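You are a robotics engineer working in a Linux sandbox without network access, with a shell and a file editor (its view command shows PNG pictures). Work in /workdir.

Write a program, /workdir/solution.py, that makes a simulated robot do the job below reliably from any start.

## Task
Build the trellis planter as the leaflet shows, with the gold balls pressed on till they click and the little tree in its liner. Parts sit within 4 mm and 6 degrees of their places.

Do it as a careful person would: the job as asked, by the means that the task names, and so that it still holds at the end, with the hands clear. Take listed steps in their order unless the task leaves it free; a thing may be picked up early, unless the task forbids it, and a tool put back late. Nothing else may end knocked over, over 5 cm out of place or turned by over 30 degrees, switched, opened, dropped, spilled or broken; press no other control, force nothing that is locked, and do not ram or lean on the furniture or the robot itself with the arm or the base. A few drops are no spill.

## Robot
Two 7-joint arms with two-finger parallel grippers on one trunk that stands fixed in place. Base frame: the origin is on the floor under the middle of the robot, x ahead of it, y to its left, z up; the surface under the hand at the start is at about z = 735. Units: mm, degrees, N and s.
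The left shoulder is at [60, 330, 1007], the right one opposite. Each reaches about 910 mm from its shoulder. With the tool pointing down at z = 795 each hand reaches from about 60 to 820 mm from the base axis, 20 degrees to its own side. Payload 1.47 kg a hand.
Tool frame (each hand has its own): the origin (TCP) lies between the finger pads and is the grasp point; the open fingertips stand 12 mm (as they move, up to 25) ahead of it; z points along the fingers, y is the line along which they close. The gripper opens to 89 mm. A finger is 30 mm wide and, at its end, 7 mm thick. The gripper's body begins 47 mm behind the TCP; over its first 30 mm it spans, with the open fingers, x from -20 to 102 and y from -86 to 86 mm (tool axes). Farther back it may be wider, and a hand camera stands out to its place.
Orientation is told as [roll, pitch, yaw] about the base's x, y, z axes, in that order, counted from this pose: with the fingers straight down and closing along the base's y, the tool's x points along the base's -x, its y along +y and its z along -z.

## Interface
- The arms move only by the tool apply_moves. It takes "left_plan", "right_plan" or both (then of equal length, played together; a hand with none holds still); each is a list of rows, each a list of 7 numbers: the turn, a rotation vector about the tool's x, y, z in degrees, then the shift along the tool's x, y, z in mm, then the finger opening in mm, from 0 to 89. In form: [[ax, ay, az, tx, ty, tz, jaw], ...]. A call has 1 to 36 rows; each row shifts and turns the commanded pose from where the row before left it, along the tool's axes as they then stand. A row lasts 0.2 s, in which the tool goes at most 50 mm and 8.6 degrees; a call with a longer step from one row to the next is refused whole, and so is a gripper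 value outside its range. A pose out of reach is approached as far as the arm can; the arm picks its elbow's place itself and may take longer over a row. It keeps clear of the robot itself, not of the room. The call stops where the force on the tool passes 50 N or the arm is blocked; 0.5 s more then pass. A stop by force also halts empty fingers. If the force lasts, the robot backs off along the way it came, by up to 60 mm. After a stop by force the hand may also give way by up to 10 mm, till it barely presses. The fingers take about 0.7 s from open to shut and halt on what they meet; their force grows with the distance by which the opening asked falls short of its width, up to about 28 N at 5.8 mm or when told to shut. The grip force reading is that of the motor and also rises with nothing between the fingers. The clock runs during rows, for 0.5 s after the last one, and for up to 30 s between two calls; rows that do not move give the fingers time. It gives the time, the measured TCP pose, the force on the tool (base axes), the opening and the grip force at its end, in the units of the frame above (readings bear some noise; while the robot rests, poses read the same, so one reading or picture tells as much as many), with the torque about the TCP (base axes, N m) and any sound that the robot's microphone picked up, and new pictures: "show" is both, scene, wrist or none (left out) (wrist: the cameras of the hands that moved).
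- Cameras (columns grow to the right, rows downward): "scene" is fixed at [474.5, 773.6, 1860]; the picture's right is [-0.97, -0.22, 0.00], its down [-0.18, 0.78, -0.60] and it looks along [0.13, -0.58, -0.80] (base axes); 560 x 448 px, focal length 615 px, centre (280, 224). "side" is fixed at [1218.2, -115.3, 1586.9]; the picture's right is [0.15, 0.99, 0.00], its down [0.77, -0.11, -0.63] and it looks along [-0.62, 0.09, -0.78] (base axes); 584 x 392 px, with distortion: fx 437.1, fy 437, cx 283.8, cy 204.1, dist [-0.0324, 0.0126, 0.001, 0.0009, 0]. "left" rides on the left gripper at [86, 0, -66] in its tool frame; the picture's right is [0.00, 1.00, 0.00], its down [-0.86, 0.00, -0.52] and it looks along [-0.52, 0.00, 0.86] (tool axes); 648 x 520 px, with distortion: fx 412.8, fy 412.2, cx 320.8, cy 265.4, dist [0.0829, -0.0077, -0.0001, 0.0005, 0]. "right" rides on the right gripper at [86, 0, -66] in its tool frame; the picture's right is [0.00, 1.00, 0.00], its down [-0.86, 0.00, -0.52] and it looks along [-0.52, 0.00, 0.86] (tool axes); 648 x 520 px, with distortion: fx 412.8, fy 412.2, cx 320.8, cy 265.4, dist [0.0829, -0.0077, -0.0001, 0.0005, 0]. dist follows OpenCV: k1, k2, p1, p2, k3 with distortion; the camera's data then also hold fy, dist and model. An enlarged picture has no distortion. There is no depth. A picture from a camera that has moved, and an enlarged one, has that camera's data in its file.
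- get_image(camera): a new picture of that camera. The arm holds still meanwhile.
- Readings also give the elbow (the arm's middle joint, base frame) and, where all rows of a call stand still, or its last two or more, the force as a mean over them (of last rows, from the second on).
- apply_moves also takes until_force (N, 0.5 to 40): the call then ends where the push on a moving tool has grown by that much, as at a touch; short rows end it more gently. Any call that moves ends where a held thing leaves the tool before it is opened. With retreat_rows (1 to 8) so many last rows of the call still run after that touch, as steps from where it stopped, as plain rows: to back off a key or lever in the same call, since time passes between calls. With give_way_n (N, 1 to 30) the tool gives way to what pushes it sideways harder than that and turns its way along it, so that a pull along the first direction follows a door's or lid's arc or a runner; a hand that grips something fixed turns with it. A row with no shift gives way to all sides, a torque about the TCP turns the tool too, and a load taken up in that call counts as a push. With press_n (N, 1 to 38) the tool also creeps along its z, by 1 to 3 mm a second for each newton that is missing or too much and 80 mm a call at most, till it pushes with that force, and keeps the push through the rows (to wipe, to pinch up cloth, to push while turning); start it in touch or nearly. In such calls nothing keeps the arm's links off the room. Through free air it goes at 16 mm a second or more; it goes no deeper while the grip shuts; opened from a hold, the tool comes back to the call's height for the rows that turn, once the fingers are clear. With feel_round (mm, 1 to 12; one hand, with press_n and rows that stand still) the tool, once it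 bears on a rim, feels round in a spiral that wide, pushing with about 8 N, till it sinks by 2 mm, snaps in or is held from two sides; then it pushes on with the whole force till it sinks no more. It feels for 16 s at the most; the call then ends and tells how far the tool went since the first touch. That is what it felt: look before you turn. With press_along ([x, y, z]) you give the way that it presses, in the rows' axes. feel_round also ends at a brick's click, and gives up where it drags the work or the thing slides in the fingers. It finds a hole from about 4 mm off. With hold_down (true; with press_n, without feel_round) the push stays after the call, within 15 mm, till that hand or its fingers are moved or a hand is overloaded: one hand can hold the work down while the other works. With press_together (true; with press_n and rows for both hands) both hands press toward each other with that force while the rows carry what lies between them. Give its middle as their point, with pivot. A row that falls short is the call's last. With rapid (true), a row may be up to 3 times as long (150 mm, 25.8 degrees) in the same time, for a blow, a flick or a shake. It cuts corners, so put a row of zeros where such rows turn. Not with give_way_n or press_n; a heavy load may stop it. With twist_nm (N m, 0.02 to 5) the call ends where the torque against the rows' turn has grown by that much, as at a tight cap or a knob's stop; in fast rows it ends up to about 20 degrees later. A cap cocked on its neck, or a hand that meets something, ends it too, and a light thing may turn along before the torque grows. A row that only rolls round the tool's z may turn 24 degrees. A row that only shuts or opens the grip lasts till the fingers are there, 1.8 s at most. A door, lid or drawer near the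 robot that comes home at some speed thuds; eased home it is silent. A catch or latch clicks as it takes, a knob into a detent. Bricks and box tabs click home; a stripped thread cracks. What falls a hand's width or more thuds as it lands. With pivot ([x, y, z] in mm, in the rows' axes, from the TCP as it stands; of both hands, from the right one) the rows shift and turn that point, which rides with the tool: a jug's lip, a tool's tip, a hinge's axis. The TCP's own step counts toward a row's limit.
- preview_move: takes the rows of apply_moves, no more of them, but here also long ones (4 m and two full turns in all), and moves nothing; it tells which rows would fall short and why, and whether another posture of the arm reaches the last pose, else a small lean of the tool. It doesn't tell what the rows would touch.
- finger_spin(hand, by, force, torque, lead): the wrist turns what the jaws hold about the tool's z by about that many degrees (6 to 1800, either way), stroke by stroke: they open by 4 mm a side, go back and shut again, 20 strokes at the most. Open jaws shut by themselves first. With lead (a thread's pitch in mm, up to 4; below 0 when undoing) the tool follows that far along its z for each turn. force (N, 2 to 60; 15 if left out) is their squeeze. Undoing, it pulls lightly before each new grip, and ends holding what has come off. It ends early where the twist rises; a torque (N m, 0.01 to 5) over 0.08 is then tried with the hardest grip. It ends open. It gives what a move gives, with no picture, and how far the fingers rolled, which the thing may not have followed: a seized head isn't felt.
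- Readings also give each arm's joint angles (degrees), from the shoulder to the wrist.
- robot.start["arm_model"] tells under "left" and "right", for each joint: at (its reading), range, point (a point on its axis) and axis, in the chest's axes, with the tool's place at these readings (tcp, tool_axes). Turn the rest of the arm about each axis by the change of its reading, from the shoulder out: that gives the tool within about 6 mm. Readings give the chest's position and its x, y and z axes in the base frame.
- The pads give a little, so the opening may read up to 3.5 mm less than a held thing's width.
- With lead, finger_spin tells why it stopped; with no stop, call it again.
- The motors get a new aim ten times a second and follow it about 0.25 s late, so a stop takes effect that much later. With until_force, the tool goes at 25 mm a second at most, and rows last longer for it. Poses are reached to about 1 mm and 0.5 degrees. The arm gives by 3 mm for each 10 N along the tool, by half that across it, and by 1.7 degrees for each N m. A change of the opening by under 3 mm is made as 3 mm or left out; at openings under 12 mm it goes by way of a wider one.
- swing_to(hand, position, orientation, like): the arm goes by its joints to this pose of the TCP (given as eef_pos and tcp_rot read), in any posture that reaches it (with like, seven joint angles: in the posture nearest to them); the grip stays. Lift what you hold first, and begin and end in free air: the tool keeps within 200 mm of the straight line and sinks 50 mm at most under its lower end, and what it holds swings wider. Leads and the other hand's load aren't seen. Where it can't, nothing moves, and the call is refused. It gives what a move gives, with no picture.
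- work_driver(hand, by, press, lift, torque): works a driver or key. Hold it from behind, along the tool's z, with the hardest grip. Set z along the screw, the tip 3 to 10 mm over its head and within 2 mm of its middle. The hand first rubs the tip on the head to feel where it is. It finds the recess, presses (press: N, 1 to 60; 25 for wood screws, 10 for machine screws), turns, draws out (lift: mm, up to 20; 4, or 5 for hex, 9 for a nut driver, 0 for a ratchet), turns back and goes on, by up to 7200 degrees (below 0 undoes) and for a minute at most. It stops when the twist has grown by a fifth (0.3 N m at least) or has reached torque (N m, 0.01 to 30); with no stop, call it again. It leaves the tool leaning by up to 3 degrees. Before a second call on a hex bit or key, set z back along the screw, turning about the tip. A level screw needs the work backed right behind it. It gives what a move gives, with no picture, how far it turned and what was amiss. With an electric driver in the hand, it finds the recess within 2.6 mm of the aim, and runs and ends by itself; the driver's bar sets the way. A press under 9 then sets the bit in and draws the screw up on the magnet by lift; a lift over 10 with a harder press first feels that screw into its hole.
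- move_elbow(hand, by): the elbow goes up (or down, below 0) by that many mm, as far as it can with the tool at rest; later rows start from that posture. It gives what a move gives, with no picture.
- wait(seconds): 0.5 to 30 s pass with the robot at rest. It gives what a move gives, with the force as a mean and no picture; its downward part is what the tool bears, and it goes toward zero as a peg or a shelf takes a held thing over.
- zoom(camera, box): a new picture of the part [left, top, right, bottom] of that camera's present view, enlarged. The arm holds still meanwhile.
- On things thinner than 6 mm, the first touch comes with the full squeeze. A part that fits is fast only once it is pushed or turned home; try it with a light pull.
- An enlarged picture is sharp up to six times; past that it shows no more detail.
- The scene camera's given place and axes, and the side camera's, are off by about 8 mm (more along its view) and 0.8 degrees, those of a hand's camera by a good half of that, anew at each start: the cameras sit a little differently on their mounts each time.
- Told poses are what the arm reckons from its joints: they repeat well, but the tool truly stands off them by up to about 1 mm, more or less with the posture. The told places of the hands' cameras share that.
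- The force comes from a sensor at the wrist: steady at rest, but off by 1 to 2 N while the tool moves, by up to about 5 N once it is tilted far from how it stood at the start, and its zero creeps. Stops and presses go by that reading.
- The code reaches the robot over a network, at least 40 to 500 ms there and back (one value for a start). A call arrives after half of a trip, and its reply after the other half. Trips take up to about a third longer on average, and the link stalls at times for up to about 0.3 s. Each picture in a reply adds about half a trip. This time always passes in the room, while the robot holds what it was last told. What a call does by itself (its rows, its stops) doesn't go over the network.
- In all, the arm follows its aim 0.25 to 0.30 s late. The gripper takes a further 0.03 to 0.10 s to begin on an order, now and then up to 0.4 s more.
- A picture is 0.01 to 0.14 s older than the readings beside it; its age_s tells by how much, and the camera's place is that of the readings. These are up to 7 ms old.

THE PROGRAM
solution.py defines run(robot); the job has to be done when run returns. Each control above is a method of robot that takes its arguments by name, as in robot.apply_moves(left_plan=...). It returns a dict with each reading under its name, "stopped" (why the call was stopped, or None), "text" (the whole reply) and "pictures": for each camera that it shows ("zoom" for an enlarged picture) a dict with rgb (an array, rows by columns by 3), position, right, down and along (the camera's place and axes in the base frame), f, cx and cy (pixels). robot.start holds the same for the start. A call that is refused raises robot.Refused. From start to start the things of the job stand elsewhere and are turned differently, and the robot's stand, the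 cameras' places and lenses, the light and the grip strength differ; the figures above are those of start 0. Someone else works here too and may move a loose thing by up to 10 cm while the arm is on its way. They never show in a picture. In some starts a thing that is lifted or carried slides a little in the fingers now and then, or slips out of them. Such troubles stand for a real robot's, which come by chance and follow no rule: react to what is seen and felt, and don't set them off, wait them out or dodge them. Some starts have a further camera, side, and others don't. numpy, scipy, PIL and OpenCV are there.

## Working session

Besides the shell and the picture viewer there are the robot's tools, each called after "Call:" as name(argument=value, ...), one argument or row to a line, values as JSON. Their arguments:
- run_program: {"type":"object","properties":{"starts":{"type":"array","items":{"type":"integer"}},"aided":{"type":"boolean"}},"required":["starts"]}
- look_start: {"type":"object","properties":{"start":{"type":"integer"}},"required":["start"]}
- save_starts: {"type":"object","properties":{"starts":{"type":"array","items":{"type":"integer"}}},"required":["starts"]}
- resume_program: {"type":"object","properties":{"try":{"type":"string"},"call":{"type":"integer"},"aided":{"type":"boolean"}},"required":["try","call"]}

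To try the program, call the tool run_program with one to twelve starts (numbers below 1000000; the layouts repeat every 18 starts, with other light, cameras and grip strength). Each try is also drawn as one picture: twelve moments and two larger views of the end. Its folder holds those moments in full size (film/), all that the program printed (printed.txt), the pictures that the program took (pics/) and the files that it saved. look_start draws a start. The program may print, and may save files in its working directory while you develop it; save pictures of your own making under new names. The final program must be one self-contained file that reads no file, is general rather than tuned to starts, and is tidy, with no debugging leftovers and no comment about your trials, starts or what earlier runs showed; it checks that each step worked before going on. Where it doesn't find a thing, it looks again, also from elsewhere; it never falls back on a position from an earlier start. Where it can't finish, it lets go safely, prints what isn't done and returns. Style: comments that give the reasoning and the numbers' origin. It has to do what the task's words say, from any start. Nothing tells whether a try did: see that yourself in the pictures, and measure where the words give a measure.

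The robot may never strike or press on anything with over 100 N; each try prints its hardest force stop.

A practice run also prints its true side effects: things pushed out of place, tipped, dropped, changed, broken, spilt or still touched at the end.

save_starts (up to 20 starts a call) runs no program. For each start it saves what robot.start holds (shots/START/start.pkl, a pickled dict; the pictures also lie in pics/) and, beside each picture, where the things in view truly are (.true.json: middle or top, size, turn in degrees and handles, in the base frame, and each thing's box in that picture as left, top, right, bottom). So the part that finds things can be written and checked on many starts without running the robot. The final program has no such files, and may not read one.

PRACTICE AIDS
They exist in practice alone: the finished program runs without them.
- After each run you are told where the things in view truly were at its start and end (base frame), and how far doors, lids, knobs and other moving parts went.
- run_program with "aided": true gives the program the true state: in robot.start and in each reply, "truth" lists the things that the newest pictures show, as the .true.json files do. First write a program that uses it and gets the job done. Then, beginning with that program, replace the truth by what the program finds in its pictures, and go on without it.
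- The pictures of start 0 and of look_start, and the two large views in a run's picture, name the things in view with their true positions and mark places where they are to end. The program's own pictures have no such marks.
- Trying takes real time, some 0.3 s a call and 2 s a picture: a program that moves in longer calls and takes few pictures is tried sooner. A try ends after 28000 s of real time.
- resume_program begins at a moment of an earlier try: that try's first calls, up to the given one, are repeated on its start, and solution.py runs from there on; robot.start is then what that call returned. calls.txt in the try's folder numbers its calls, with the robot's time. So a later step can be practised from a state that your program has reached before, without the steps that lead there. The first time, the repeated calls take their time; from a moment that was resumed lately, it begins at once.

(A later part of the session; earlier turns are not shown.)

```bash
cd /workdir; cat > dev/summ.py <<'E'
import json,pickle,glob,sys
for s in range(18):
    th={}
    for f in sorted(glob.glob(f'shots/{s}/pics/*.true.json')):
        for t in json.load(open(f))['things']:
            th[(t['name'],tuple(t.get('centre',t.get('top',[]))))]=t
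    st=pickle.load(open(f'shots/{s}/start.pkl','rb'))
    print('---',s,st['left_eef_pos'],st['right_eef_pos'],st['chest position'],'side' in st['pictures'])
    seen=set()
    for k in sorted(th):
        t=th[k]
        if t['name'] in('grooved post','trellis panel'):
            if t['name'] in seen: continue
            seen.add(t['name'])
        print('  ',*[b for a,b in t.items() if a not in('box',)])
E
python3 dev/summ.py | sed 's/\.0//g' | tail -n +23
```

```text
--- 2 [455, 662.3, 1053.9] [338.9, -617.7, 1090.9] [-0.1, -0.1, 1006.9] True
   ball finial [525, 213, 761] [24, 24, 33] -23 0 [745, 778]
   ball finial [584, 233, 761] [24, 24, 33] 77 0 [745, 778]
   ball finial [585, 109, 761] [24, 24, 33] -64 0 [745, 778]
   ball finial [739, 135, 761] [24, 24, 33] -34 0 [745, 778]
   grooved post [560, -338, 813] [21, 21, 136] -90 0 [745, 881]
   planter rim [794, -10, 763] [144, 144, 9] -90 0 [759, 768]
   serviette [731, 797, 751] [[659, 844, 736], [654, 736, 747], [763, 696, 736], [812, 850, 738]] 787 [[751, 872, 736], [805, 751, 736], [763, 696, 736], [659, 844, 736]] 0.25
   silk box tree [648, -339, 853] [78, 78, 216] -62 0 [745, 961]
   trellis panel [625, 270, 794] [102, 5, 98] -90 0 [745, 843]
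   zinc liner [705, -164, 805] [90, 87, 120] 66 0 [745, 865]
--- 3 [433, 161.5, 1052] [405.5, -223.1, 1055.4] [-0, -0.1, 1006.9] True
   ball finial [582, 184, 761] [24, 24, 33] 161 0 [745, 778]
   ball finial [608, 129, 761] [24, 24, 33] 69 0 [745, 778]
   ball finial [647, 189, 761] [24, 24, 33] -28 0 [745, 778]
   ball finial [697, 118, 761] [24, 24, 33] 74 0 [745, 778]
   grooved post [560, -338, 813] [21, 21, 136] -90 0 [745, 881]
   planter base [615, -10, 756] [148, 148, 22] -90 0 [745, 767]
   planter rim [794, -10, 763] [144, 144, 9] -90 0 [759, 768]
   silk box tree [709, -493, 775] [78, 78, 216] -5 89 [725, 824]
   trellis panel [625, 270, 794] [102, 5, 98] -90 0 [745, 843]
   zinc liner [672, -185, 805] [90, 87, 120] 1 0 [745, 865]
--- 4 [444.4, 674.1, 1036.9] [347.4, -608.7, 1084.3] [-0, -0.1, 1007.1] True
   ball finial [521, 140, 761] [24, 24, 33] -45 0 [745, 778]
   ball finial [531, 450, 746] [24, 24, 33] -132 79 [729, 763]
   ball finial [596, 114, 761] [24, 24, 33] 0 0 [745, 778]
   ball finial [670, 133, 761] [24, 24, 33] -92 0 [745, 778]
   grooved post [560, -338, 813] [21, 21, 136] -90 0 [745, 881]
   planter rim [794, -10, 763] [144, 144, 9] -90 0 [759, 768]
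   serviette [731, 797, 751] [[659, 844, 736], [654, 736, 747], [763, 696, 736], [812, 850, 738]] 787 [[751, 872, 736], [805, 751, 736], [763, 696, 736], [659, 844, 736]] 0.25
   silk box tree [693, -364, 853] [78, 78, 216] 39 0 [745, 961]
   trellis panel [625, 270, 794] [102, 5, 98] -90 0 [745, 843]
   zinc liner [834, -167, 805] [90, 87, 120] 111 0 [745, 865]
--- 5 [325, 630.1, 1029.8] [432.9, -163.1, 1060.8] [0, 0.2, 1007] True
   ball finial [526, 205, 761] [24, 24, 33] -114 0 [745, 778]
   ball finial [578, 368, 761] [24, 24, 33] -77 0 [745, 778]
   ball finial [640, 241, 761] [24, 24, 33] 32 0 [745, 778]
   ball finial [655, 287, 761] [24, 24, 33] 117 0 [745, 778]
   grooved post [560, -238, 813] [21, 21, 136] -90 0 [745, 881]
   planter base [615, 90, 756] [148, 148, 22] -90 0 [745, 767]
   planter rim [794, 90, 763] [144, 144, 9] -90 0 [759, 768]
   silk box tree [640, -136, 853] [78, 78, 216] -153 0 [745, 961]
   trellis panel [625, 370, 794] [102, 5, 98] -90 0 [745, 843]
   zinc liner [814, -130, 805] [90, 87, 120] -90 0 [745, 865]
--- 6 [445.8, 121.7, 1053.3] [426.8, -292.4, 1064.7] [-0.1, 0.1, 1006.9] True
   ball finial [601, 1, 761] [24, 24, 33] -132 0 [745, 778]
   ball finial [636, 327, 746] [24, 24, 33] 25 79 [726, 765]
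   ball finial [682, 51, 761] [24, 24, 33] 80 0 [745, 778]
   ball finial [771, 9, 761] [24, 24, 33] 158 0 [745, 778]
   grooved post [560, -438, 813] [21, 21, 136] -90 0 [745, 881]
   planter base [615, -110, 756] [148, 148, 22] -90 0 [745, 767]
   planter rim [794, -110, 763] [144, 144, 9] -90 0 [759, 768]
   silk box tree [779, -430, 853] [78, 78, 216] -170 0 [745, 961]
   trellis panel [625, 170, 794] [102, 5, 98] -90 0 [745, 843]
   zinc liner [697, -266, 805] [90, 87, 120] 2 0 [745, 865]
--- 7 [373.6, 579.1, 1089.7] [451.9, -290.8, 1038.8] [-0, 0.1, 1007] True
   ball finial [625, 146, 761] [24, 24, 33] -23 0 [745, 778]
   ball finial [682, 116, 761] [24, 24, 33] -117 0 [745, 778]
   ball finial [729, 101, 761] [24, 24, 33] -122 0 [745, 778]
   ball finial [847, 177, 761] [24, 24, 33] -72 0 [745, 778]
   grooved post [560, -338, 813] [21, 21, 136] -90 0 [745, 881]
   planter base [615, -10, 756] [148, 148, 22] -90 0 [745, 767]
   planter rim [794, -10, 763] [144, 144, 9] -90 0 [759, 768]
   silk box tree [735, -342, 853] [78, 78, 216] 97 0 [745, 961]
   trellis panel [625, 270, 794] [102, 5, 98] -90 0 [745, 843]
   zinc liner [701, -160, 805] [90, 87, 120] -109 0 [745, 865]
--- 8 [482.3, 625.8, 994.9] [518.1, -333, 1009.5] [-0.1, -0, 1007.1] True
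   ball finial [541, 309, 751] [24, 24, 33] -18 0 [735, 768]
   ball finial [574, 179, 761] [24, 24, 33] -63 0 [745, 778]
   ball finial [626, 397, 746] [24, 24, 33] -156 79 [729, 763]
   ball finial [774, 309, 751] [24, 24, 33] -97 0 [735, 768]
   grooved post [560, -388, 813] [21, 21, 136] -90 0 [745, 881]
   planter rim [794, -60, 763] [144, 144, 9] -90 0 [759, 768]
   serviette [731, 747, 751] [[659, 794, 736], [654, 686, 747], [763, 646, 736], [812, 800, 738]] 787 [[751, 822, 736], [805, 701, 736], [763, 646, 736], [659, 794, 736]] 0.25
   silk box tree [743, -411, 853] [78, 78, 216] 43 0 [745, 961]
   trellis panel [625, 220, 794] [102, 5, 98] -90 0 [745, 843]
   zinc liner [685, -244, 805] [90, 87, 120] -120 0 [745, 865]
--- 9 [423.2, 188.2, 1085.4] [331.9, -623.7, 1087.4] [-0, -0, 1007] True
   ball finial [528, 97, 761] [24, 24, 33] 12 0 [745, 778]
   ball finial [662, 169, 761] [24, 24, 33] 137 0 [745, 778]
   ball finial [731, 121, 761] [24, 24, 33] 79 0 [745, 778]
   ball finial [806, 100, 761] [24, 24, 33] -153 0 [745, 778]
   grooved post [560, -338, 813] [21, 21, 136] -90 0 [745, 881]
   planter base [615, -10, 756] [148, 148, 22] -90 0 [745, 767]
   planter rim [794, -10, 763] [144, 144, 9] -90 0 [759, 768]
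   silk box tree [685, -317, 853] [78, 78, 216] -117 0 [745, 961]
   trellis panel [625, 270, 794] [102, 5, 98] -90 0 [745, 843]
   zinc liner [750, -159, 805] [90, 87, 120] 18 0 [745, 865]
--- 10 [329.6, 626.4, 1035] [434.7, -159.7, 1063] [0, -0, 1007] True
   ball finial [521, -20, 761] [24, 24, 33] -135 0 [745, 778]
   ball finial [606, 459, 751] [24, 24, 33] 123 0 [735, 768]
   ball finial [632, 279, 761] [24, 24, 33] 35 0 [745, 778]
   ball finial [729, 233, 761] [24, 24, 33] -72 0 [745, 778]
   grooved post [560, -238, 813] [21, 21, 136] -90 0 [745, 881]
   planter base [615, 90, 756] [148, 148, 22] -90 0 [745, 767]
   planter rim [794, 90, 763] [144, 144, 9] -90 0 [759, 768]
   silk box tree [794, -154, 853] [78, 78, 216] -165 0 [745, 961]
   trellis panel [625, 370, 794] [102, 5, 98] -90 0 [745, 843]
   zinc liner [666, -101, 805] [90, 87, 120] 162 0 [745, 865]
--- 11 [451.8, 100.2, 1027.2] [413.4, -208, 1071.9] [0, -0.1, 1006.9] True
   ball finial [544, 341, 761] [24, 24, 33] -57 0 [745, 778]
   ball finial [594, 94, 761] [24, 24, 33] -108 0 [745, 778]
   ball finial [618, 190, 761] [24, 24, 33] -25 0 [745, 778]
   ball finial [743, 140, 761] [24, 24, 33] -130 0 [745, 778]
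   grooved post [560, -338, 813] [21, 21, 136] -90 0 [745, 881]
   planter base [615, -10, 756] [148, 148, 22] -90 0 [745, 767]
   planter rim [794, -10, 763] [144, 144, 9] -90 0 [759, 768]
   silk box tree [644, -338, 853] [78, 78, 216] 16 0 [745, 961]
   trellis panel [625, 270, 794] [102, 5, 98] -90 0 [745, 843]
   zinc liner [801, -266, 805] [90, 87, 120] 41 0 [745, 865]
--- 12 [449, 233.3, 1081.1] [429.9, -173, 1043.3] [-0.2, -0.1, 1006.9] True
   ball finial [566, 195, 761] [24, 24, 33] 147 0 [745, 778]
   ball finial [585, 386, 761] [24, 24, 33] -128 0 [745, 778]
   ball finial [607, -55, 761] [24, 24, 33] -10 0 [745, 778]
   ball finial [709, 258, 761] [24, 24, 33] 32 0 [745, 778]
   grooved post [560, -238, 813] [21, 21, 136] -90 0 [745, 881]
   planter base [615, 90, 756] [148, 148, 22] -90 0 [745, 767]
   planter rim [794, 90, 763] [144, 144, 9] -90 0 [759, 768]
   silk box tree [684, -240, 853] [78, 78, 216] -5 0 [745, 961]
   trellis panel [625, 370, 794] [102, 5, 98] -90 0 [745, 843]
   zinc liner [738, -62, 805] [90, 87, 120] 167 0 [745, 865]
--- 13 [550, 222.4, 996.1] [582.4, -266.9, 1001.7] [-0, 0.3, 1007] True
   ball finial [524, 341, 761] [24, 24, 33] 150 0 [745, 778]
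   ball finial [598, 182, 761] [24, 24, 33] 36 0 [745, 778]
   ball finial [604, 368, 746] [24, 24, 33] -178 79 [729, 763]
   ball finial [663, 168, 761] [24, 24, 33] -89 0 [745, 778]
   grooved post [560, -338, 813] [21, 21, 136] -90 0 [745, 881]
   planter base [615, -10, 756] [148, 148, 22] -90 0 [745, 767]
   planter rim [794, -10, 763] [144, 144, 9] -90 0 [759, 768]
   silk box tree [652, -350, 853] [78, 78, 216] -58 0 [745, 961]
   trellis panel [625, 270, 794] [102, 5, 98] -90 0 [745, 843]
   zinc liner [797, -269, 805] [90, 87, 120] -52 0 [745, 865]
--- 14 [453.6, 663.6, 1079.6] [421.9, -190.1, 1073.9] [-0.1, -0.2, 1007] True
   ball finial [573, 347, 761] [24, 24, 33] 108 0 [745, 778]
   ball finial [621, 442, 746] [24, 24, 33] 148 79 [729, 763]
   ball finial [709, 154, 761] [24, 24, 33] 87 0 [745, 778]
   ball finial [835, 227, 761] [24, 24, 33] -70 0 [745, 778]
   grooved post [560, -338, 813] [21, 21, 136] -90 0 [745, 881]
   planter base [615, -10, 756] [148, 148, 22] -90 0 [745, 767]
   planter rim [794, -10, 763] [144, 144, 9] -90 0 [759, 768]
   silk box tree [690, -342, 853] [78, 78, 216] -178 0 [745, 961]
   trellis panel [625, 270, 794] [102, 5, 98] -90 0 [745, 843]
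   zinc liner [734, -160, 805] [90, 87, 120] -66 0 [745, 865]
--- 15 [486.7, 620.2, 1003.2] [457.8, -331.2, 1031.5] [-0, 0, 1007.1] True
   ball finial [512, 138, 751] [24, 24, 33] -12 0 [735, 768]
   ball finial [548, 383, 746] [24, 24, 33] -148 79 [729, 763]
   ball finial [589, 90, 761] [24, 24, 33] 178 0 [745, 778]
   ball finial [664, 75, 761] [24, 24, 33] -55 0 [745, 778]
   grooved post [560, -388, 813] [21, 21, 136] -90 0 [745, 881]
   planter rim [794, -60, 763] [144, 144, 9] -90 0 [759, 768]
   serviette [731, 747, 751] [[659, 794, 736], [654, 686, 747], [763, 646, 736], [812, 800, 738]] 787 [[751, 822, 736], [805, 701, 736], [763, 646, 736], [659, 794, 736]] 0.25
   silk box tree [723, -393, 853] [78, 78, 216] 96 0 [745, 961]
   trellis panel [625, 220, 794] [102, 5, 98] -90 0 [745, 843]
   zinc liner [707, -210, 805] [90, 87, 120] 49 0 [745, 865]
--- 16 [353.5, 602.2, 1044.9] [436.7, -152.3, 1032.3] [0.1, 0.2, 1007.2] True
   ball finial [534, 141, 761] [24, 24, 33] -95 0 [745, 778]
   ball finial [588, 280, 761] [24, 24, 33] 177 0 [745, 778]
   ball finial [615, 176, 761] [24, 24, 33] 103 0 [745, 778]
   ball finial [730, 200, 761] [24, 24, 33] -98 0 [745, 778]
   grooved post [560, -288, 813] [21, 21, 136] -90 0 [745, 881]
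   planter base [615, 40, 756] [148, 148, 22] -90 0 [745, 767]
   planter rim [794, 40, 763] [144, 144, 9] -90 0 [759, 768]
   silk box tree [643, -285, 853] [78, 78, 216] -128 0 [745, 961]
   trellis panel [625, 320, 794] [102, 5, 98] -90 0 [745, 843]
   zinc liner [788, -152, 805] [90, 87, 120] 134 0 [745, 865]
--- 17 [329.7, 625.3, 1094.7] [437.2, -152, 1017.9] [-0, 0.1, 1006.9] True
   ball finial [630, 225, 761] [24, 24, 33] 161 0 [745, 778]
   ball finial [660, 270, 761] [24, 24, 33] -62 0 [745, 778]
   ball finial [683, 219, 761] [24, 24, 33] 162 0 [745, 778]
   ball finial [849, 445, 761] [24, 24, 33] -64 0 [745, 778]
   grooved post [560, -238, 813] [21, 21, 136] -90 0 [745, 881]
   planter base [615, 90, 756] [148, 148, 22] -90 0 [745, 767]
   planter rim [794, 90, 763] [144, 144, 9] -90 0 [759, 768]
   silk box tree [705, -394, 775] [78, 78, 216] -9 89 [717, 832]
   trellis panel [625, 370, 794] [102, 5, 98] -90 0 [745, 843]
   zinc liner [671, -56, 805] [90, 87, 120] -104 0 [745, 865]
```

```bash
cd /workdir; cat > dev/lib0.py <<'E'
import numpy as np, cv2, pickle, time
from scipy.spatial.transform import Rotation as Rot
R0=np.diag([-1.,1.,-1.])
def rpy2R(rpy): return Rot.from_euler('xyz',rpy,degrees=True).as_matrix()@R0
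def R2rpy(R): return Rot.from_matrix(R@R0.T).as_euler('xyz',degrees=True)
class Bot:
    def __init__(s,robot):
        s.r=robot; s.last=robot.start; s.jaw={'left':89,'right':89}; s.n=0
    def pose(s,h): return np.array(s.last[h+'_eef_pos'],float), rpy2R(s.last[h+'_tcp_rot'])
    def rows(s,h,p,R,jaw,step=45,astep=8):
        p0,Ra=s.pose(h)
        rv=Rot.from_matrix(Ra.T@R).as_rotvec()
        n=int(max(1,np.ceil(np.linalg.norm(p-p0)/step),np.ceil(np.degrees(np.linalg.norm(rv))/astep)))
        out=[];Rc=Ra
        for i in range(n):
            out.append([*np.degrees(rv/n),*(Rc.T@(p-p0)/n),jaw]); Rc=Rc@Rot.from_rotvec(rv/n).as_matrix()
        return [[float(x) for x in r] for r in out]
    def go(s,h,p,rpy=None,jaw=None,step=45,still=0,**kw):
        p=np.array(p,float); R=s.pose(h)[1] if rpy is None else rpy2R(rpy)
        if jaw is not None: s.jaw[h]=jaw
        rows=s.rows(h,p,R,s.jaw[h],step)+[[0]*6+[s.jaw[h]]]*still
        s.last=s.r.apply_moves(**{h+'_plan':rows},**kw)
        L=s.last
        print('go',h,p.round(1),rpy,'->',L[h+'_eef_pos'],L[h+'_tcp_rot'],'F',L[h+'_contact_force'],'w',L[h+'_width'],L[h+'_finger_force'],'q',L[h+'_joint angles'],L['stopped'])
        return L
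    def save(s,name,pic):
        pickle.dump((pic,{k:v for k,v in s.last.items() if k not in('pictures',)}),open(name+'.pkl','wb'))
    def shot(s,cam,name):
        o=s.r.get_image(camera=cam); s.save(name,o['pictures'][cam]); return o
    def zoom(s,cam,box,name):
        o=s.r.zoom(camera=cam,box=[int(b) for b in box]); s.save(name,o['pictures']['zoom']); return o
E
cat dev/lib0.py > solution.py; cat >> solution.py <<'E'
def run(robot):
    b=Bot(robot)
    print(robot.start.get('truth'))
    b.go('right',[540,-350,1050],[0,0,0])
    o=b.go('left',[700,20,1080],[0,-30,0]); print(o['text']); print(o.keys())
    o=b.shot('left','leaf'); print(o['text']); print(o.keys())
    o=b.zoom('left',[100,80,548,440],'leafz'); print(o['text']); print({k:(v if k!='rgb' else v.shape) for k,v in o['pictures']['zoom'].items()})
    b.go('left',[620,-10,900],[0,0,0]); b.shot('left','base')
    b.go('left',[790,-10,900],[0,0,0]); b.shot('left','rim')
    b.go('left',[680,132,860],[0,0,0]); b.shot('left','ball'); b.zoom('left',[270,220,378,306],'ballz')
    b.go('left',[600,270,920],[0,0,0]); b.shot('left','panel')
    b.go('left',[500,270,920],[0,-20,0]); b.shot('left','panel2')
    b.go('right',[530,-260,960],[0,0,0]); b.shot('right','post')
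    b.go('right',[440,-260,900],[0,-30,0]); b.shot('right','post2')
E
```

```text
(no output)
```

Call:
run_program(
  starts=[0],
  aided=true,
)

```text
start 0: the program ran to its end; ended at 20 s after 19 calls; force stops 0; side effects: none; picture: runs/002_start0/film.png
truly, at the start (base frame, mm): grooved post middle [560.0, -182.0, 813.0], turned -90.0 degrees; grooved post middle [560.0, -234.0, 813.0], turned -90.0 degrees; grooved post middle [560.0, -286.0, 813.0], turned -90.0 degrees; grooved post middle [560.0, -338.0, 813.0], turned -90.0 degrees; trellis panel middle [625.0, 270.0, 794.0], turned -90.0 degrees; trellis panel middle [683.0, 270.0, 794.0], turned -90.0 degrees; trellis panel middle [741.0, 270.0, 794.0], turned -90.0 degrees; trellis panel middle [799.0, 270.0, 794.0], turned -90.0 degrees; planter rim middle [794.0, -10.0, 763.0], turned -90.0 degrees; zinc liner middle [660.0, -194.0, 805.0], turned 127.0 degrees; silk box tree middle [760.0, -327.0, 853.0], turned -78.0 degrees; ball finial middle [523.0, 337.0, 761.0], turned -166.0 degrees; ball finial middle [533.0, 143.0, 761.0], turned 107.0 degrees; ball finial middle [681.0, 132.0, 761.0], turned -64.0 degrees; ball finial middle [828.0, 94.0, 761.0], turned -58.0 degrees; planter base middle [615.0, -10.0, 756.0], turned -90.0 degrees
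truly, at the end (base frame, mm): grooved post middle [560.0, -182.0, 813.0], turned -90.0 degrees; grooved post middle [560.0, -234.0, 813.0], turned -90.0 degrees; grooved post middle [560.0, -286.0, 813.0], turned -90.0 degrees; grooved post middle [560.0, -338.0, 813.0], turned -90.0 degrees; trellis panel middle [625.0, 270.0, 794.0], turned -90.0 degrees; trellis panel middle [683.0, 270.0, 794.0], turned -90.0 degrees; trellis panel middle [741.0, 270.0, 794.0], turned -90.0 degrees; trellis panel middle [799.0, 270.0, 794.0], turned -90.0 degrees; planter rim middle [794.0, -10.0, 763.0], turned -90.0 degrees; zinc liner middle [660.0, -194.0, 805.0], turned 127.0 degrees; silk box tree middle [760.0, -327.0, 853.0], turned -78.0 degrees; ball finial middle [523.0, 337.0, 761.0], turned -166.0 degrees; ball finial middle [533.0, 143.0, 761.0], turned 107.0 degrees; ball finial middle [681.0, 132.0, 761.0], turned -64.0 degrees; ball finial middle [828.0, 94.0, 761.0], turned -58.0 degrees; planter base middle [615.0, -10.0, 756.0], turned -90.0 degrees
ngles: [37.6, 28.3, -11.3, 71.6, -10.7, 54.6, -147.0]
left_elbow: [212.0, 226.1, 1240.9]
right_eef_pos: [540.0, -350.3, 1049.5]
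right_tcp_rot: [0.0, -0.1, 0.0]
right_contact_force: [0.5, -0.2, 0.0]
right_ft_torque: [0.02, 0.08, 0.0]
right_width: 88.7
right_finger_force: 0.2
right_joint angles: [-82.3, 31.0, 98.7, 101.5, -30.7, 84.5, -158.9]
right_elbow: [131.1, -466.0, 1262.0]
left joints allow a turn about the tool's z of: [30.0, -350.0]
chest position: [-0.1, 0.2, 1007.3]
chest axes: [[1.0, -0.0001, 0.0], [0.0001, 1.0, 0.0], [0.0, 0.0, 1.0]]
dict_keys(['stopped', 'text', 'time_s', 'left_eef_pos', 'left_tcp_rot', 'left_contact_force', 'left_ft_torque', 'left_width', 'left_finger_force', 'left_joint angles', 'left_elbow', 'right_eef_pos', 'right_tcp_rot', 'right_contact_force', 'right_ft_torque', 'right_width', 'right_finger_force', 'right_joint angles', 'right_elbow', "left joints allow a turn about the tool's z of", 'chest position', 'chest axes', 'truth', 'pictures'])
taken
dict_keys(['stopped', 'text', 'taken', 'truth', 'pictures'])
1.46 times; it has an f, cx and cy of its own
{'position': array([ 592.1,   22.3, 1093.8]), 'right': array([-0.    ,  1.    ,  0.0029]), 'down': array([ 0.4827, -0.0025,  0.8759]), 'along': array([ 0.8759,  0.0015, -0.4827]), 'f': 604.1, 'cx': 319.7, 'cy': 267.3, 'age_s': 0.031, 'rgb': (520, 648, 3)}
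go left [620. -10. 900.] [0, 0, 0] -> [620.8, -10.5, 901.6] [-0.2, -0.1, -0.1] F [0.4, -0.1, -0.3] w 88.7 0.1 q [34.1, 40.9, -4.4, 69.5, 3.2, 69.5, -150.5] None
go left [790. -10. 900.] [0, 0, 0] -> [683.2, -10.4, 900.5] [-0.2, -0.1, -0.1] F [0.1, -0.3, 0.0] w 88.7 0.1 q [29.3, 66.1, -3.3, 25.2, 3.1, 88.5, -152.1] None
go left [680. 132. 860.] [0, 0, 0] -> [679.0, 131.6, 860.3] [0.2, 0.1, 0.3] F [-0.1, -0.2, -0.3] w 88.7 0.1 q [20.2, 41.6, -3.5, 75.0, 2.4, 63.6, -163.2] None
go left [600. 270. 920.] [0, 0, 0] -> [600.6, 269.8, 918.5] [0.1, -0.1, -0.1] F [0.2, -0.2, 0.1] w 88.7 0.0 q [11.0, 16.5, -5.1, 104.2, 1.6, 59.2, -174.9] None
go left [500. 270. 920.] [0, -20, 0] -> [499.7, 270.4, 920.3] [-0.2, -20.2, 0.0] F [0.6, 0.3, -0.2] w 88.7 0.1 q [11.8, -13.0, -3.6, 146.1, -7.5, 27.0, -165.8] None
go right [ 530. -260.  960.] [0, 0, 0] -> [530.0, -261.1, 959.8] [-0.1, 0.1, -0.1] F [0.1, -0.2, -0.1] w 88.7 0.0 q [-72.4, 29.4, 92.2, 114.6, -31.6, 69.9, -147.7] None
go right [ 440. -260.  900.] [0, -30, 0] -> [439.5, -259.3, 900.3] [0.1, -30.3, 0.2] F [0.1, 0.3, 0.3] w 88.7 0.0 q [-119.5, 38.7, 126.1, 159.4, -74.2, 33.9, -114.4] None
```

```bash
cd /workdir; ls -R runs/002_start0; cat runs/002_start0/calls.txt; head -c 3000 runs/002_start0/printed.txt
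```

```text
runs/002_start0:
ball.pkl
ballz.pkl
base.pkl
calls.txt
film
film.png
leaf.pkl
leafz.pkl
panel.pkl
panel2.pkl
pics
post.pkl
post2.pkl
printed.txt
rim.pkl
solution.py

runs/002_start0/film:
00_0s.png
01_0s.png
02_7s.png
03_7s.png
04_7s.png
05_14s.png
06_14s.png
07_20s.png
08_20s.png
09_20s.png
10_20s.png
11_20s.png

runs/002_start0/pics:
000_left.json
000_left.png
000_right.json
000_right.png
000_scene.json
000_scene.png
000_side.json
000_side.png
003_left.json
003_left.png
004_zoom.json
004_zoom.png
007_left.json
007_left.png
009_left.json
009_left.png
011_left.json
011_left.png
012_zoom.json
012_zoom.png
015_left.json
015_left.png
017_left.json
017_left.png
019_right.json
019_right.png
022_right.json
022_right.png
1 1.3 s apply_moves
2 3.7 s apply_moves
3 3.9 s get_image
4 4.2 s zoom
5 7.0 s apply_moves
6 7.2 s get_image
7 8.9 s apply_moves
8 9.1 s get_image
9 10.9 s apply_moves
10 11.2 s get_image
11 11.5 s zoom
12 14.0 s apply_moves
13 14.3 s get_image
14 15.9 s apply_moves
15 16.1 s get_image
16 17.6 s apply_moves
17 17.8 s get_image
18 19.5 s apply_moves
19 19.8 s get_image
[{'name': 'grooved post', 'centre': [560.0, -182.0, 813.0], 'size': [21.0, 21.0, 136.0], 'yaw': -90.0, 'tilt': 0, 'foot_top_z': [745.0, 881.0]}, {'name': 'grooved post', 'centre': [560.0, -234.0, 813.0], 'size': [21.0, 21.0, 136.0], 'yaw': -90.0, 'tilt': 0, 'foot_top_z': [745.0, 881.0]}, {'name': 'grooved post', 'centre': [560.0, -286.0, 813.0], 'size': [21.0, 21.0, 136.0], 'yaw': -90.0, 'tilt': 0, 'foot_top_z': [745.0, 881.0]}, {'name': 'grooved post', 'centre': [560.0, -338.0, 813.0], 'size': [21.0, 21.0, 136.0], 'yaw': -90.0, 'tilt': 0, 'foot_top_z': [745.0, 881.0]}, {'name': 'trellis panel', 'centre': [625.0, 270.0, 794.0], 'size': [102.0, 5.0, 98.0], 'yaw': -90.0, 'tilt': 0, 'foot_top_z':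 [745.0, 843.0]}, {'name': 'trellis panel', 'centre': [683.0, 270.0, 794.0], 'size': [102.0, 5.0, 98.0], 'yaw': -90.0, 'tilt': 0, 'foot_top_z': [745.0, 843.0]}, {'name': 'trellis panel', 'centre': [741.0, 270.0, 794.0], 'size': [102.0, 5.0, 98.0], 'yaw': -90.0, 'tilt': 0, 'foot_top_z': [745.0, 843.0]}, {'name': 'trellis panel', 'centre': [799.0, 270.0, 794.0], 'size': [102.0, 5.0, 98.0], 'yaw': -90.0, 'tilt': 0, 'foot_top_z': [745.0, 843.0]}, {'name': 'planter rim', 'centre': [794.0, -10.0, 763.0], 'size': [144.0, 144.0, 9.0], 'yaw': -90.0, 'tilt': 0, 'foot_top_z': [759.0, 768.0]}, {'name': 'zinc liner', 'centre': [660.0, -194.0, 805.0], 'size': [90.0, 87.0, 120.0], 'yaw': 127.0, 'tilt': 0, 'foot_top_z': [745.0, 865.0]}, {'name': 'silk box tree', 'centre': [760.0, -327.0, 853.0], 'size': [78.0, 78.0, 216.0], 'yaw': -78.0, 'tilt': 0, 'foot_top_z': [745.0, 961.0]}, {'name': 'ball finial', 'centre': [523.0, 337.0, 761.0], 'size': [24.0, 24.0, 33.0], 'yaw': -166.0, 'tilt': 0, 'foot_top_z': [745.0, 778.0]}, {'name': 'ball finial', 'centre': [533.0, 143.0, 761.0], 'size': [24.0, 24.0, 33.0], 'yaw': 107.0, 'tilt': 0, 'foot_top_z': [745.0, 778.0]}, {'name': 'ball finial', 'centre': [681.0, 132.0, 761.0], 'size': [24.0, 24.0, 33.0], 'yaw': -64.0, 'tilt': 0, 'foot_top_z': [745.0, 778.0]}, {'name': 'ball finial', 'centre': [828.0, 94.0, 761.0], 'size': [24.0, 24.0, 33.0], 'yaw': -58.0, 'tilt': 0, 'foot_top_z': [745.0, 778.0]}, {'name': 'planter base', 'centre': [615.0, -10.0, 756.0], 'size': [148.0, 148.0, 22.0], 'yaw': -90.0, 'tilt': 0, 'foot_top_z': [745.0, 767.0]}]
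go right [ 540. -350. 1050.] [0, 0, 0] -> [539.8, -349.4, 1050.2] [0.1, -0.2, 0.1] F [0.1, 0.3, 0.3] w 88.7 0.1 q [-82.4, 31.0, 99.0, 101.6, -30.7, 84.4, -158.9] None
go left [ 700.   20. 1080.] [0, -30, 0] -> [700.1, 20.5, 1079.0] [0.2, -29.9, -0.1] F [0.3, 0.3, -0.2] w 88.7 0.0 q [37.6, 28.3, -11.3, 71.6, -10.7, 54.6, -147.0] None
time_s: 3.7
left_eef_pos: [700.1, 20.5, 1079.0]
left_tcp_rot: [0.2, -29.9, -0.1]
left_contact_force: [0.3, 0.3, -0.2]
left_ft_torque: [-0.04, 0.02, -0.03]
left_width: 88.7
left_finger_force: 0.0
left_joint angles: [37.6, 28.3, -11.3, 71.6, -10.7, 54.6, -147.0]
left_elbow: [212.0, 226.1, 1240.9]
right_eef_pos: [540.0, -350.3, 1049.5]
right_tcp_rot: [0.0, -0.1, 0.0]
right_contac
```

View /workdir/runs/002_start0/film.png

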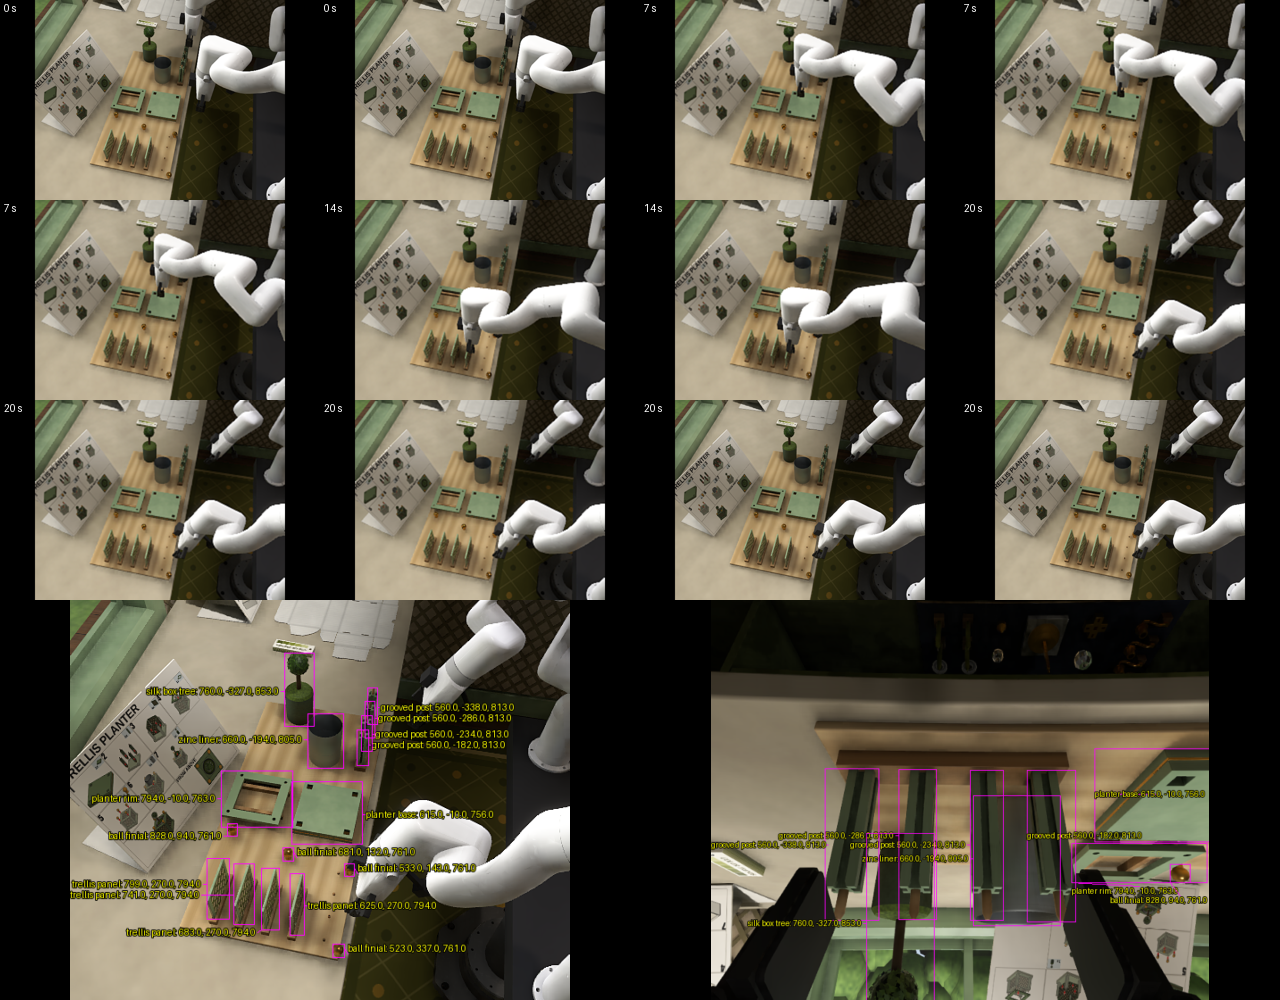

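```bash
cd /workdir; cat > dev/mont.py <<'E'
import sys,pickle
from PIL import Image
out=sys.argv[1]; cols=int(sys.argv[2]); sc=float(sys.argv[3]); rot=int(sys.argv[4]); fs=sys.argv[5:]
ims=[]
for f in fs:
    im=Image.fromarray(pickle.load(open(f,'rb'))[0]['rgb']) if f.endswith('pkl') else Image.open(f).convert('RGB')
    if rot: im=im.rotate(180)
    ims.append(im.resize((int(im.width*sc),int(im.height*sc)),Image.LANCZOS))
w=max(i.width for i in ims);h=max(i.height for i in ims)
W=Image.new('RGB',(w*cols,h*((len(ims)+cols-1)//cols)))
for i,im in enumerate(ims): W.paste(im,((i%cols)*w,(i//cols)*h))
W.save(out)
E
R=runs/002_start0; python3 dev/mont.py dev/a.png 1 2.2 1 $R/leafz.pkl; python3 dev/mont.py dev/b.png 3 1 1 $R/{base,rim,ball,ballz,panel,panel2,post,post2,leaf}.pkl
```

```text
(no output)
```

View /workdir/dev/a.png

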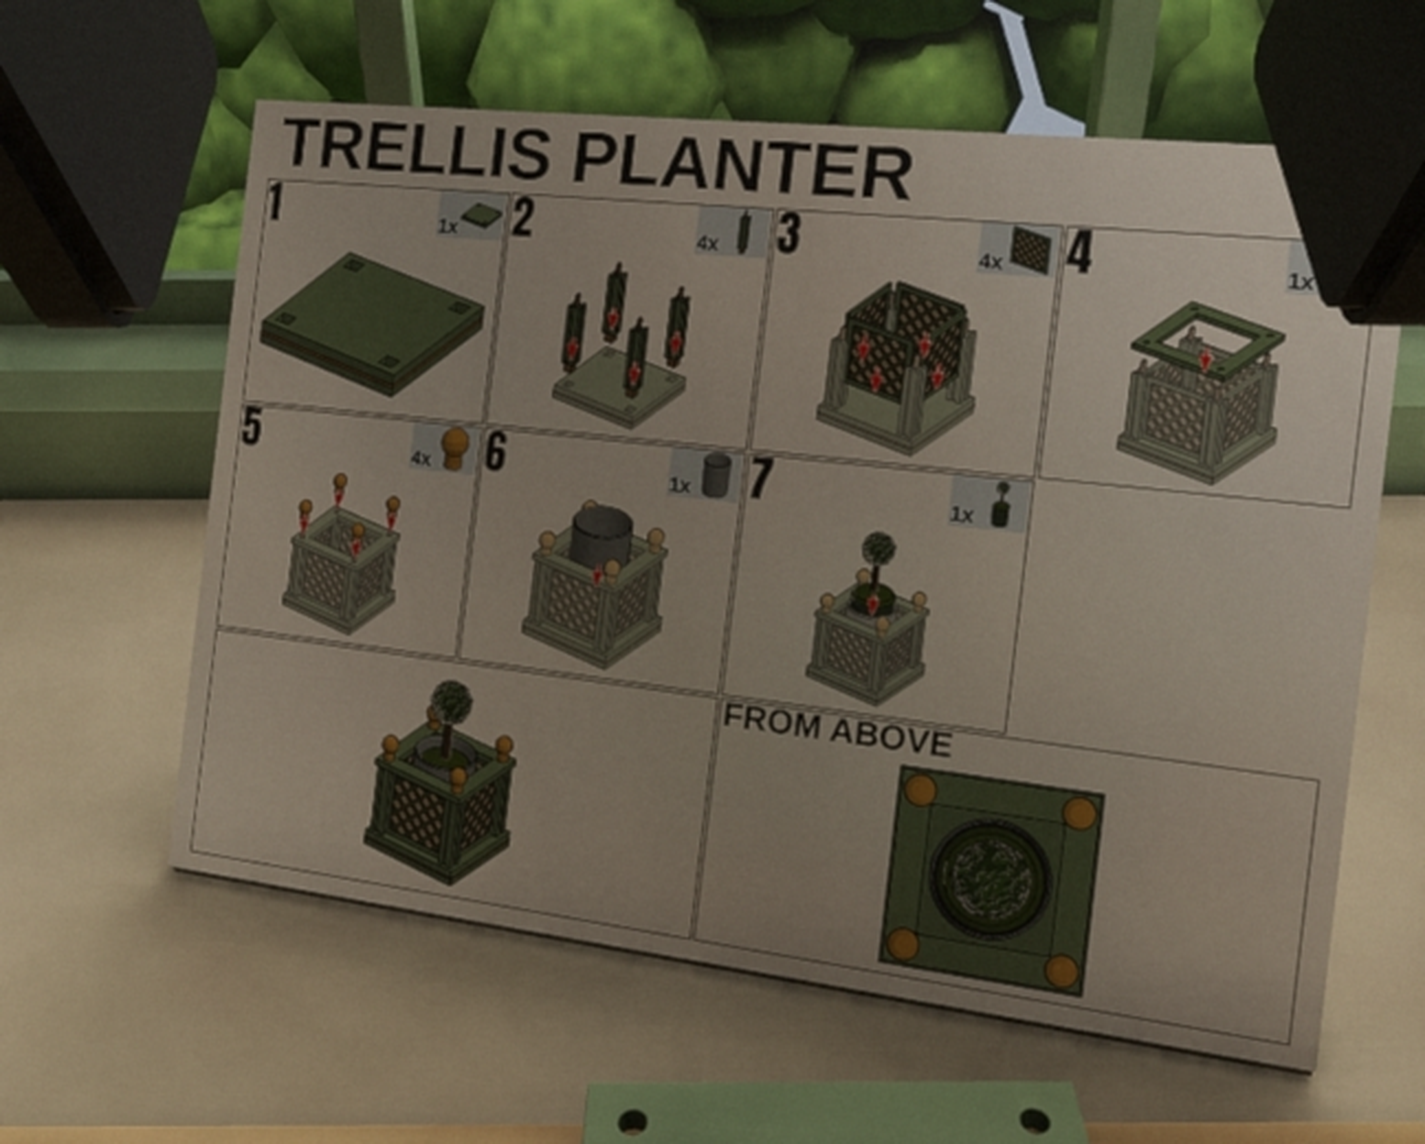

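View /workdir/dev/b.png

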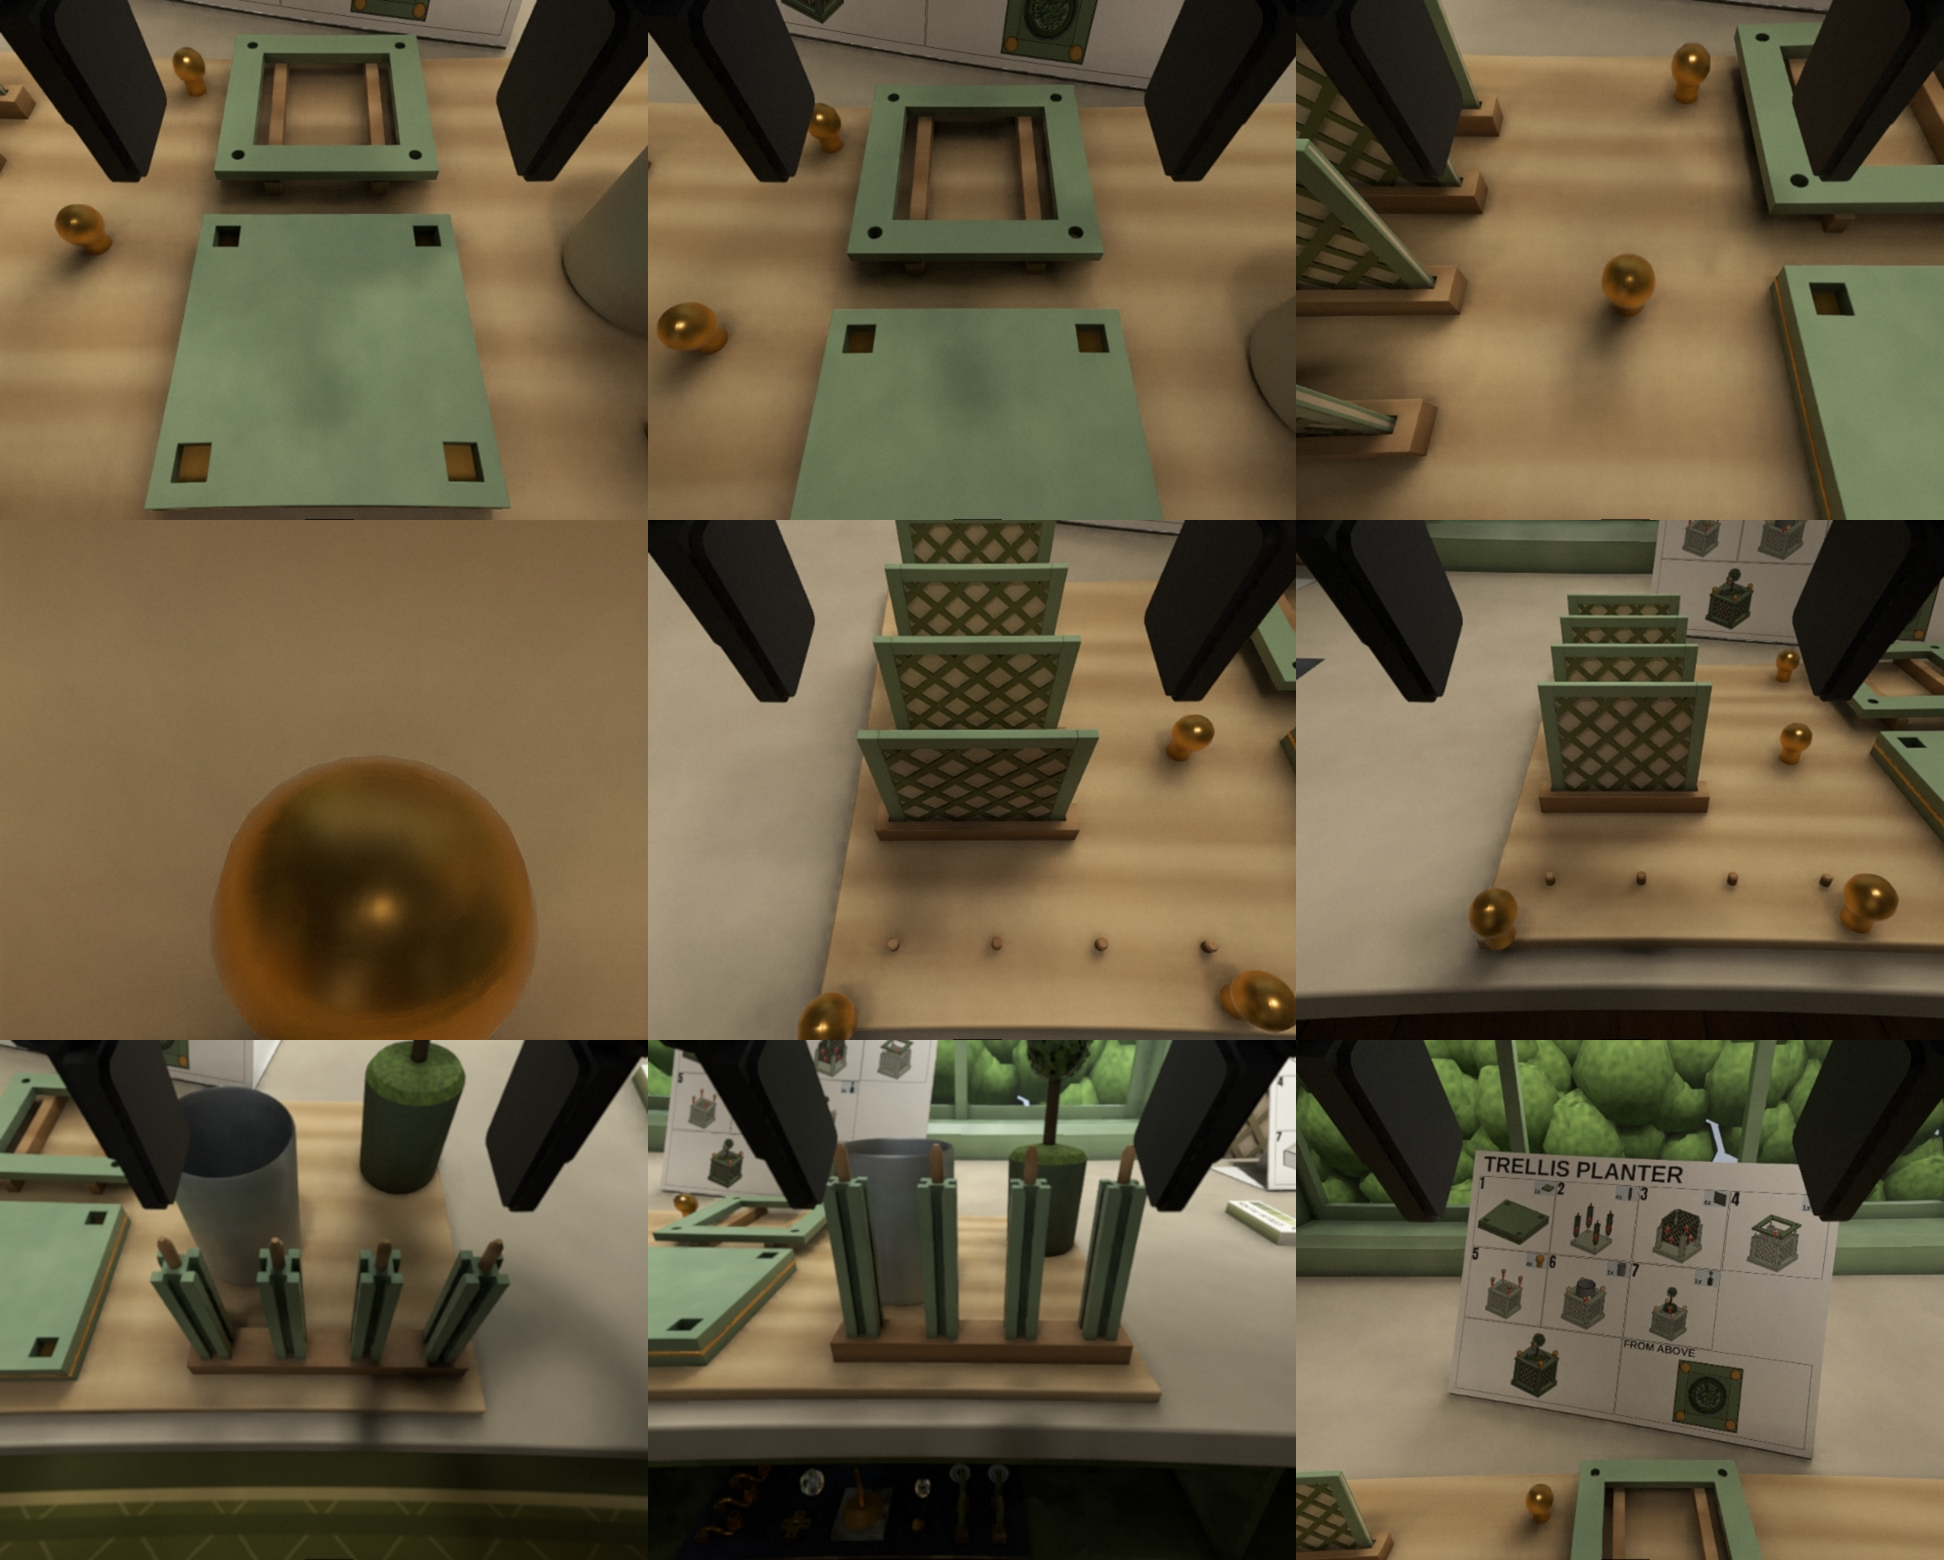

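```bash
cd /workdir; cat dev/lib0.py > solution.py; cat >> solution.py <<'E'
def run(robot):
    b=Bot(robot)
    def rd(tag,o,h='left'):
        b.last=o; print(tag,o['time_s'],o[h+'_eef_pos'],o[h+'_tcp_rot'],o[h+'_contact_force'])
    def st(h):
        rd('w',robot.wait(seconds=1),h)
    b.go('right',[500,-380,1050],[0,0,0])
    b.go('left',[600,-10,880],[0,0,0])
    for i in range(3): rd('wait',robot.wait(seconds=0.5))
    for i in range(3): rd('zero',robot.apply_moves(left_plan=[[0,0,0,0,0,0,89]]))
    for ax in range(3):
      for s in (1,1,1,1,-1,-1,-1,-1):
        r=[0,0,0,0,0,0,89]; r[3+ax]=0.3*s
        rd(f'ax{ax} {s}',robot.apply_moves(left_plan=[r,[0,0,0,0,0,0,89]]))
    for h,sg in (('left',1),('right',-1)):
        for i,(p,r) in enumerate([([590,-10,880],[0,0,0]),([615,-35,880],[0,0,90]),([640,-10,880],[0,0,170]),([615,-35,930],[0,0,80]),([560,-10,930],[0,0,0]),([580,-10,870],[0,-25,0]),([600,-10+sg*40,900],[-sg*25,0,0])]):
            if i==0: b.go(h,[p[0],p[1],1000],r)
            b.go(h,p,r,still=3); st(h); b.shot(h,f'cal_{h}{i}')
        b.go(h,[600,-10,830],[0,0,0],still=3); st(h); b.shot(h,f'fin_{h}89')
        for j in (50,24,0):
            b.go(h,[600,-10,830],[0,0,0],jaw=j,still=3); st(h); b.shot(h,f'fin_{h}{j}')
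        b.zoom(h,[220,230,436,403],f'finz_{h}')
        b.go(h,[600,-10,1000],[0,0,0],jaw=89)
        b.go(h,[500,sg*380,1050],[0,0,0])
    h='left'
    def zoomat(h,P,mm,name):
        pic=b.shot(h,name)['pictures'][h]
        d=np.array(P)-pic['position']; z=d@pic['along']; u=pic['cx']+pic['f']*(d@pic['right'])/z; v=pic['cy']+pic['f']*(d@pic['down'])/z
        w=max(54,pic['f']*mm/z); hh=w*520/648
        u=np.clip(u,w,648-w); v=np.clip(v,hh,520-hh)
        b.zoom(h,[u-w,v-hh,u+w,v+hh],name+'z')
    b.go(h,[560,270,860],[0,-30,0],still=3); st(h); zoomat(h,[625,270,795],80,'panelA')
    b.go(h,[560,270,920],[0,0,0])
    b.go(h,[650,270,890],[0,0,0],still=3); st(h); zoomat(h,[625,270,843],60,'panelB')
    b.go(h,[625,200,890],[0,0,90],still=3); st(h); zoomat(h,[625,220,800],60,'panelC')
    b.go(h,[640,132,900],[0,0,0])
    b.go(h,[640,132,800],[0,-35,0],still=3); st(h); zoomat(h,[681,132,761],25,'ballA')
    b.go(h,[640,132,900],[0,0,0])
    b.go(h,[740,-10,850],[0,-20,-15],still=3); st(h); zoomat(h,[794,-10,768],110,'rimA')
    b.go(h,[700,-10,810],[0,-40,0],still=3); st(h); zoomat(h,[730,-10,760],90,'rimB')
    b.go(h,[600,-10,1000],[0,0,0]); b.go(h,[500,380,1050],[0,0,0])
    h='right'
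    b.go(h,[600,-260,930],[0,0,0],still=3); st(h); zoomat(h,[560,-234,865],20,'postA')
    b.go(h,[480,-234,930],[0,-20,0])
    b.go(h,[500,-234,890],[0,-45,0],still=3); st(h); zoomat(h,[560,-234,865],25,'postB')
    b.go(h,[500,-234,960],[0,0,0])
    b.go(h,[680,-194,950],[0,0,0],still=3); st(h); zoomat(h,[660,-194,865],70,'linerA')
    b.go(h,[620,-330,1000],[0,-20,0]);
    b.go(h,[600,-330,940],[0,-40,0],still=3); st(h); zoomat(h,[760,-327,900],90,'treeA')
E
```

```text
(no output)
```

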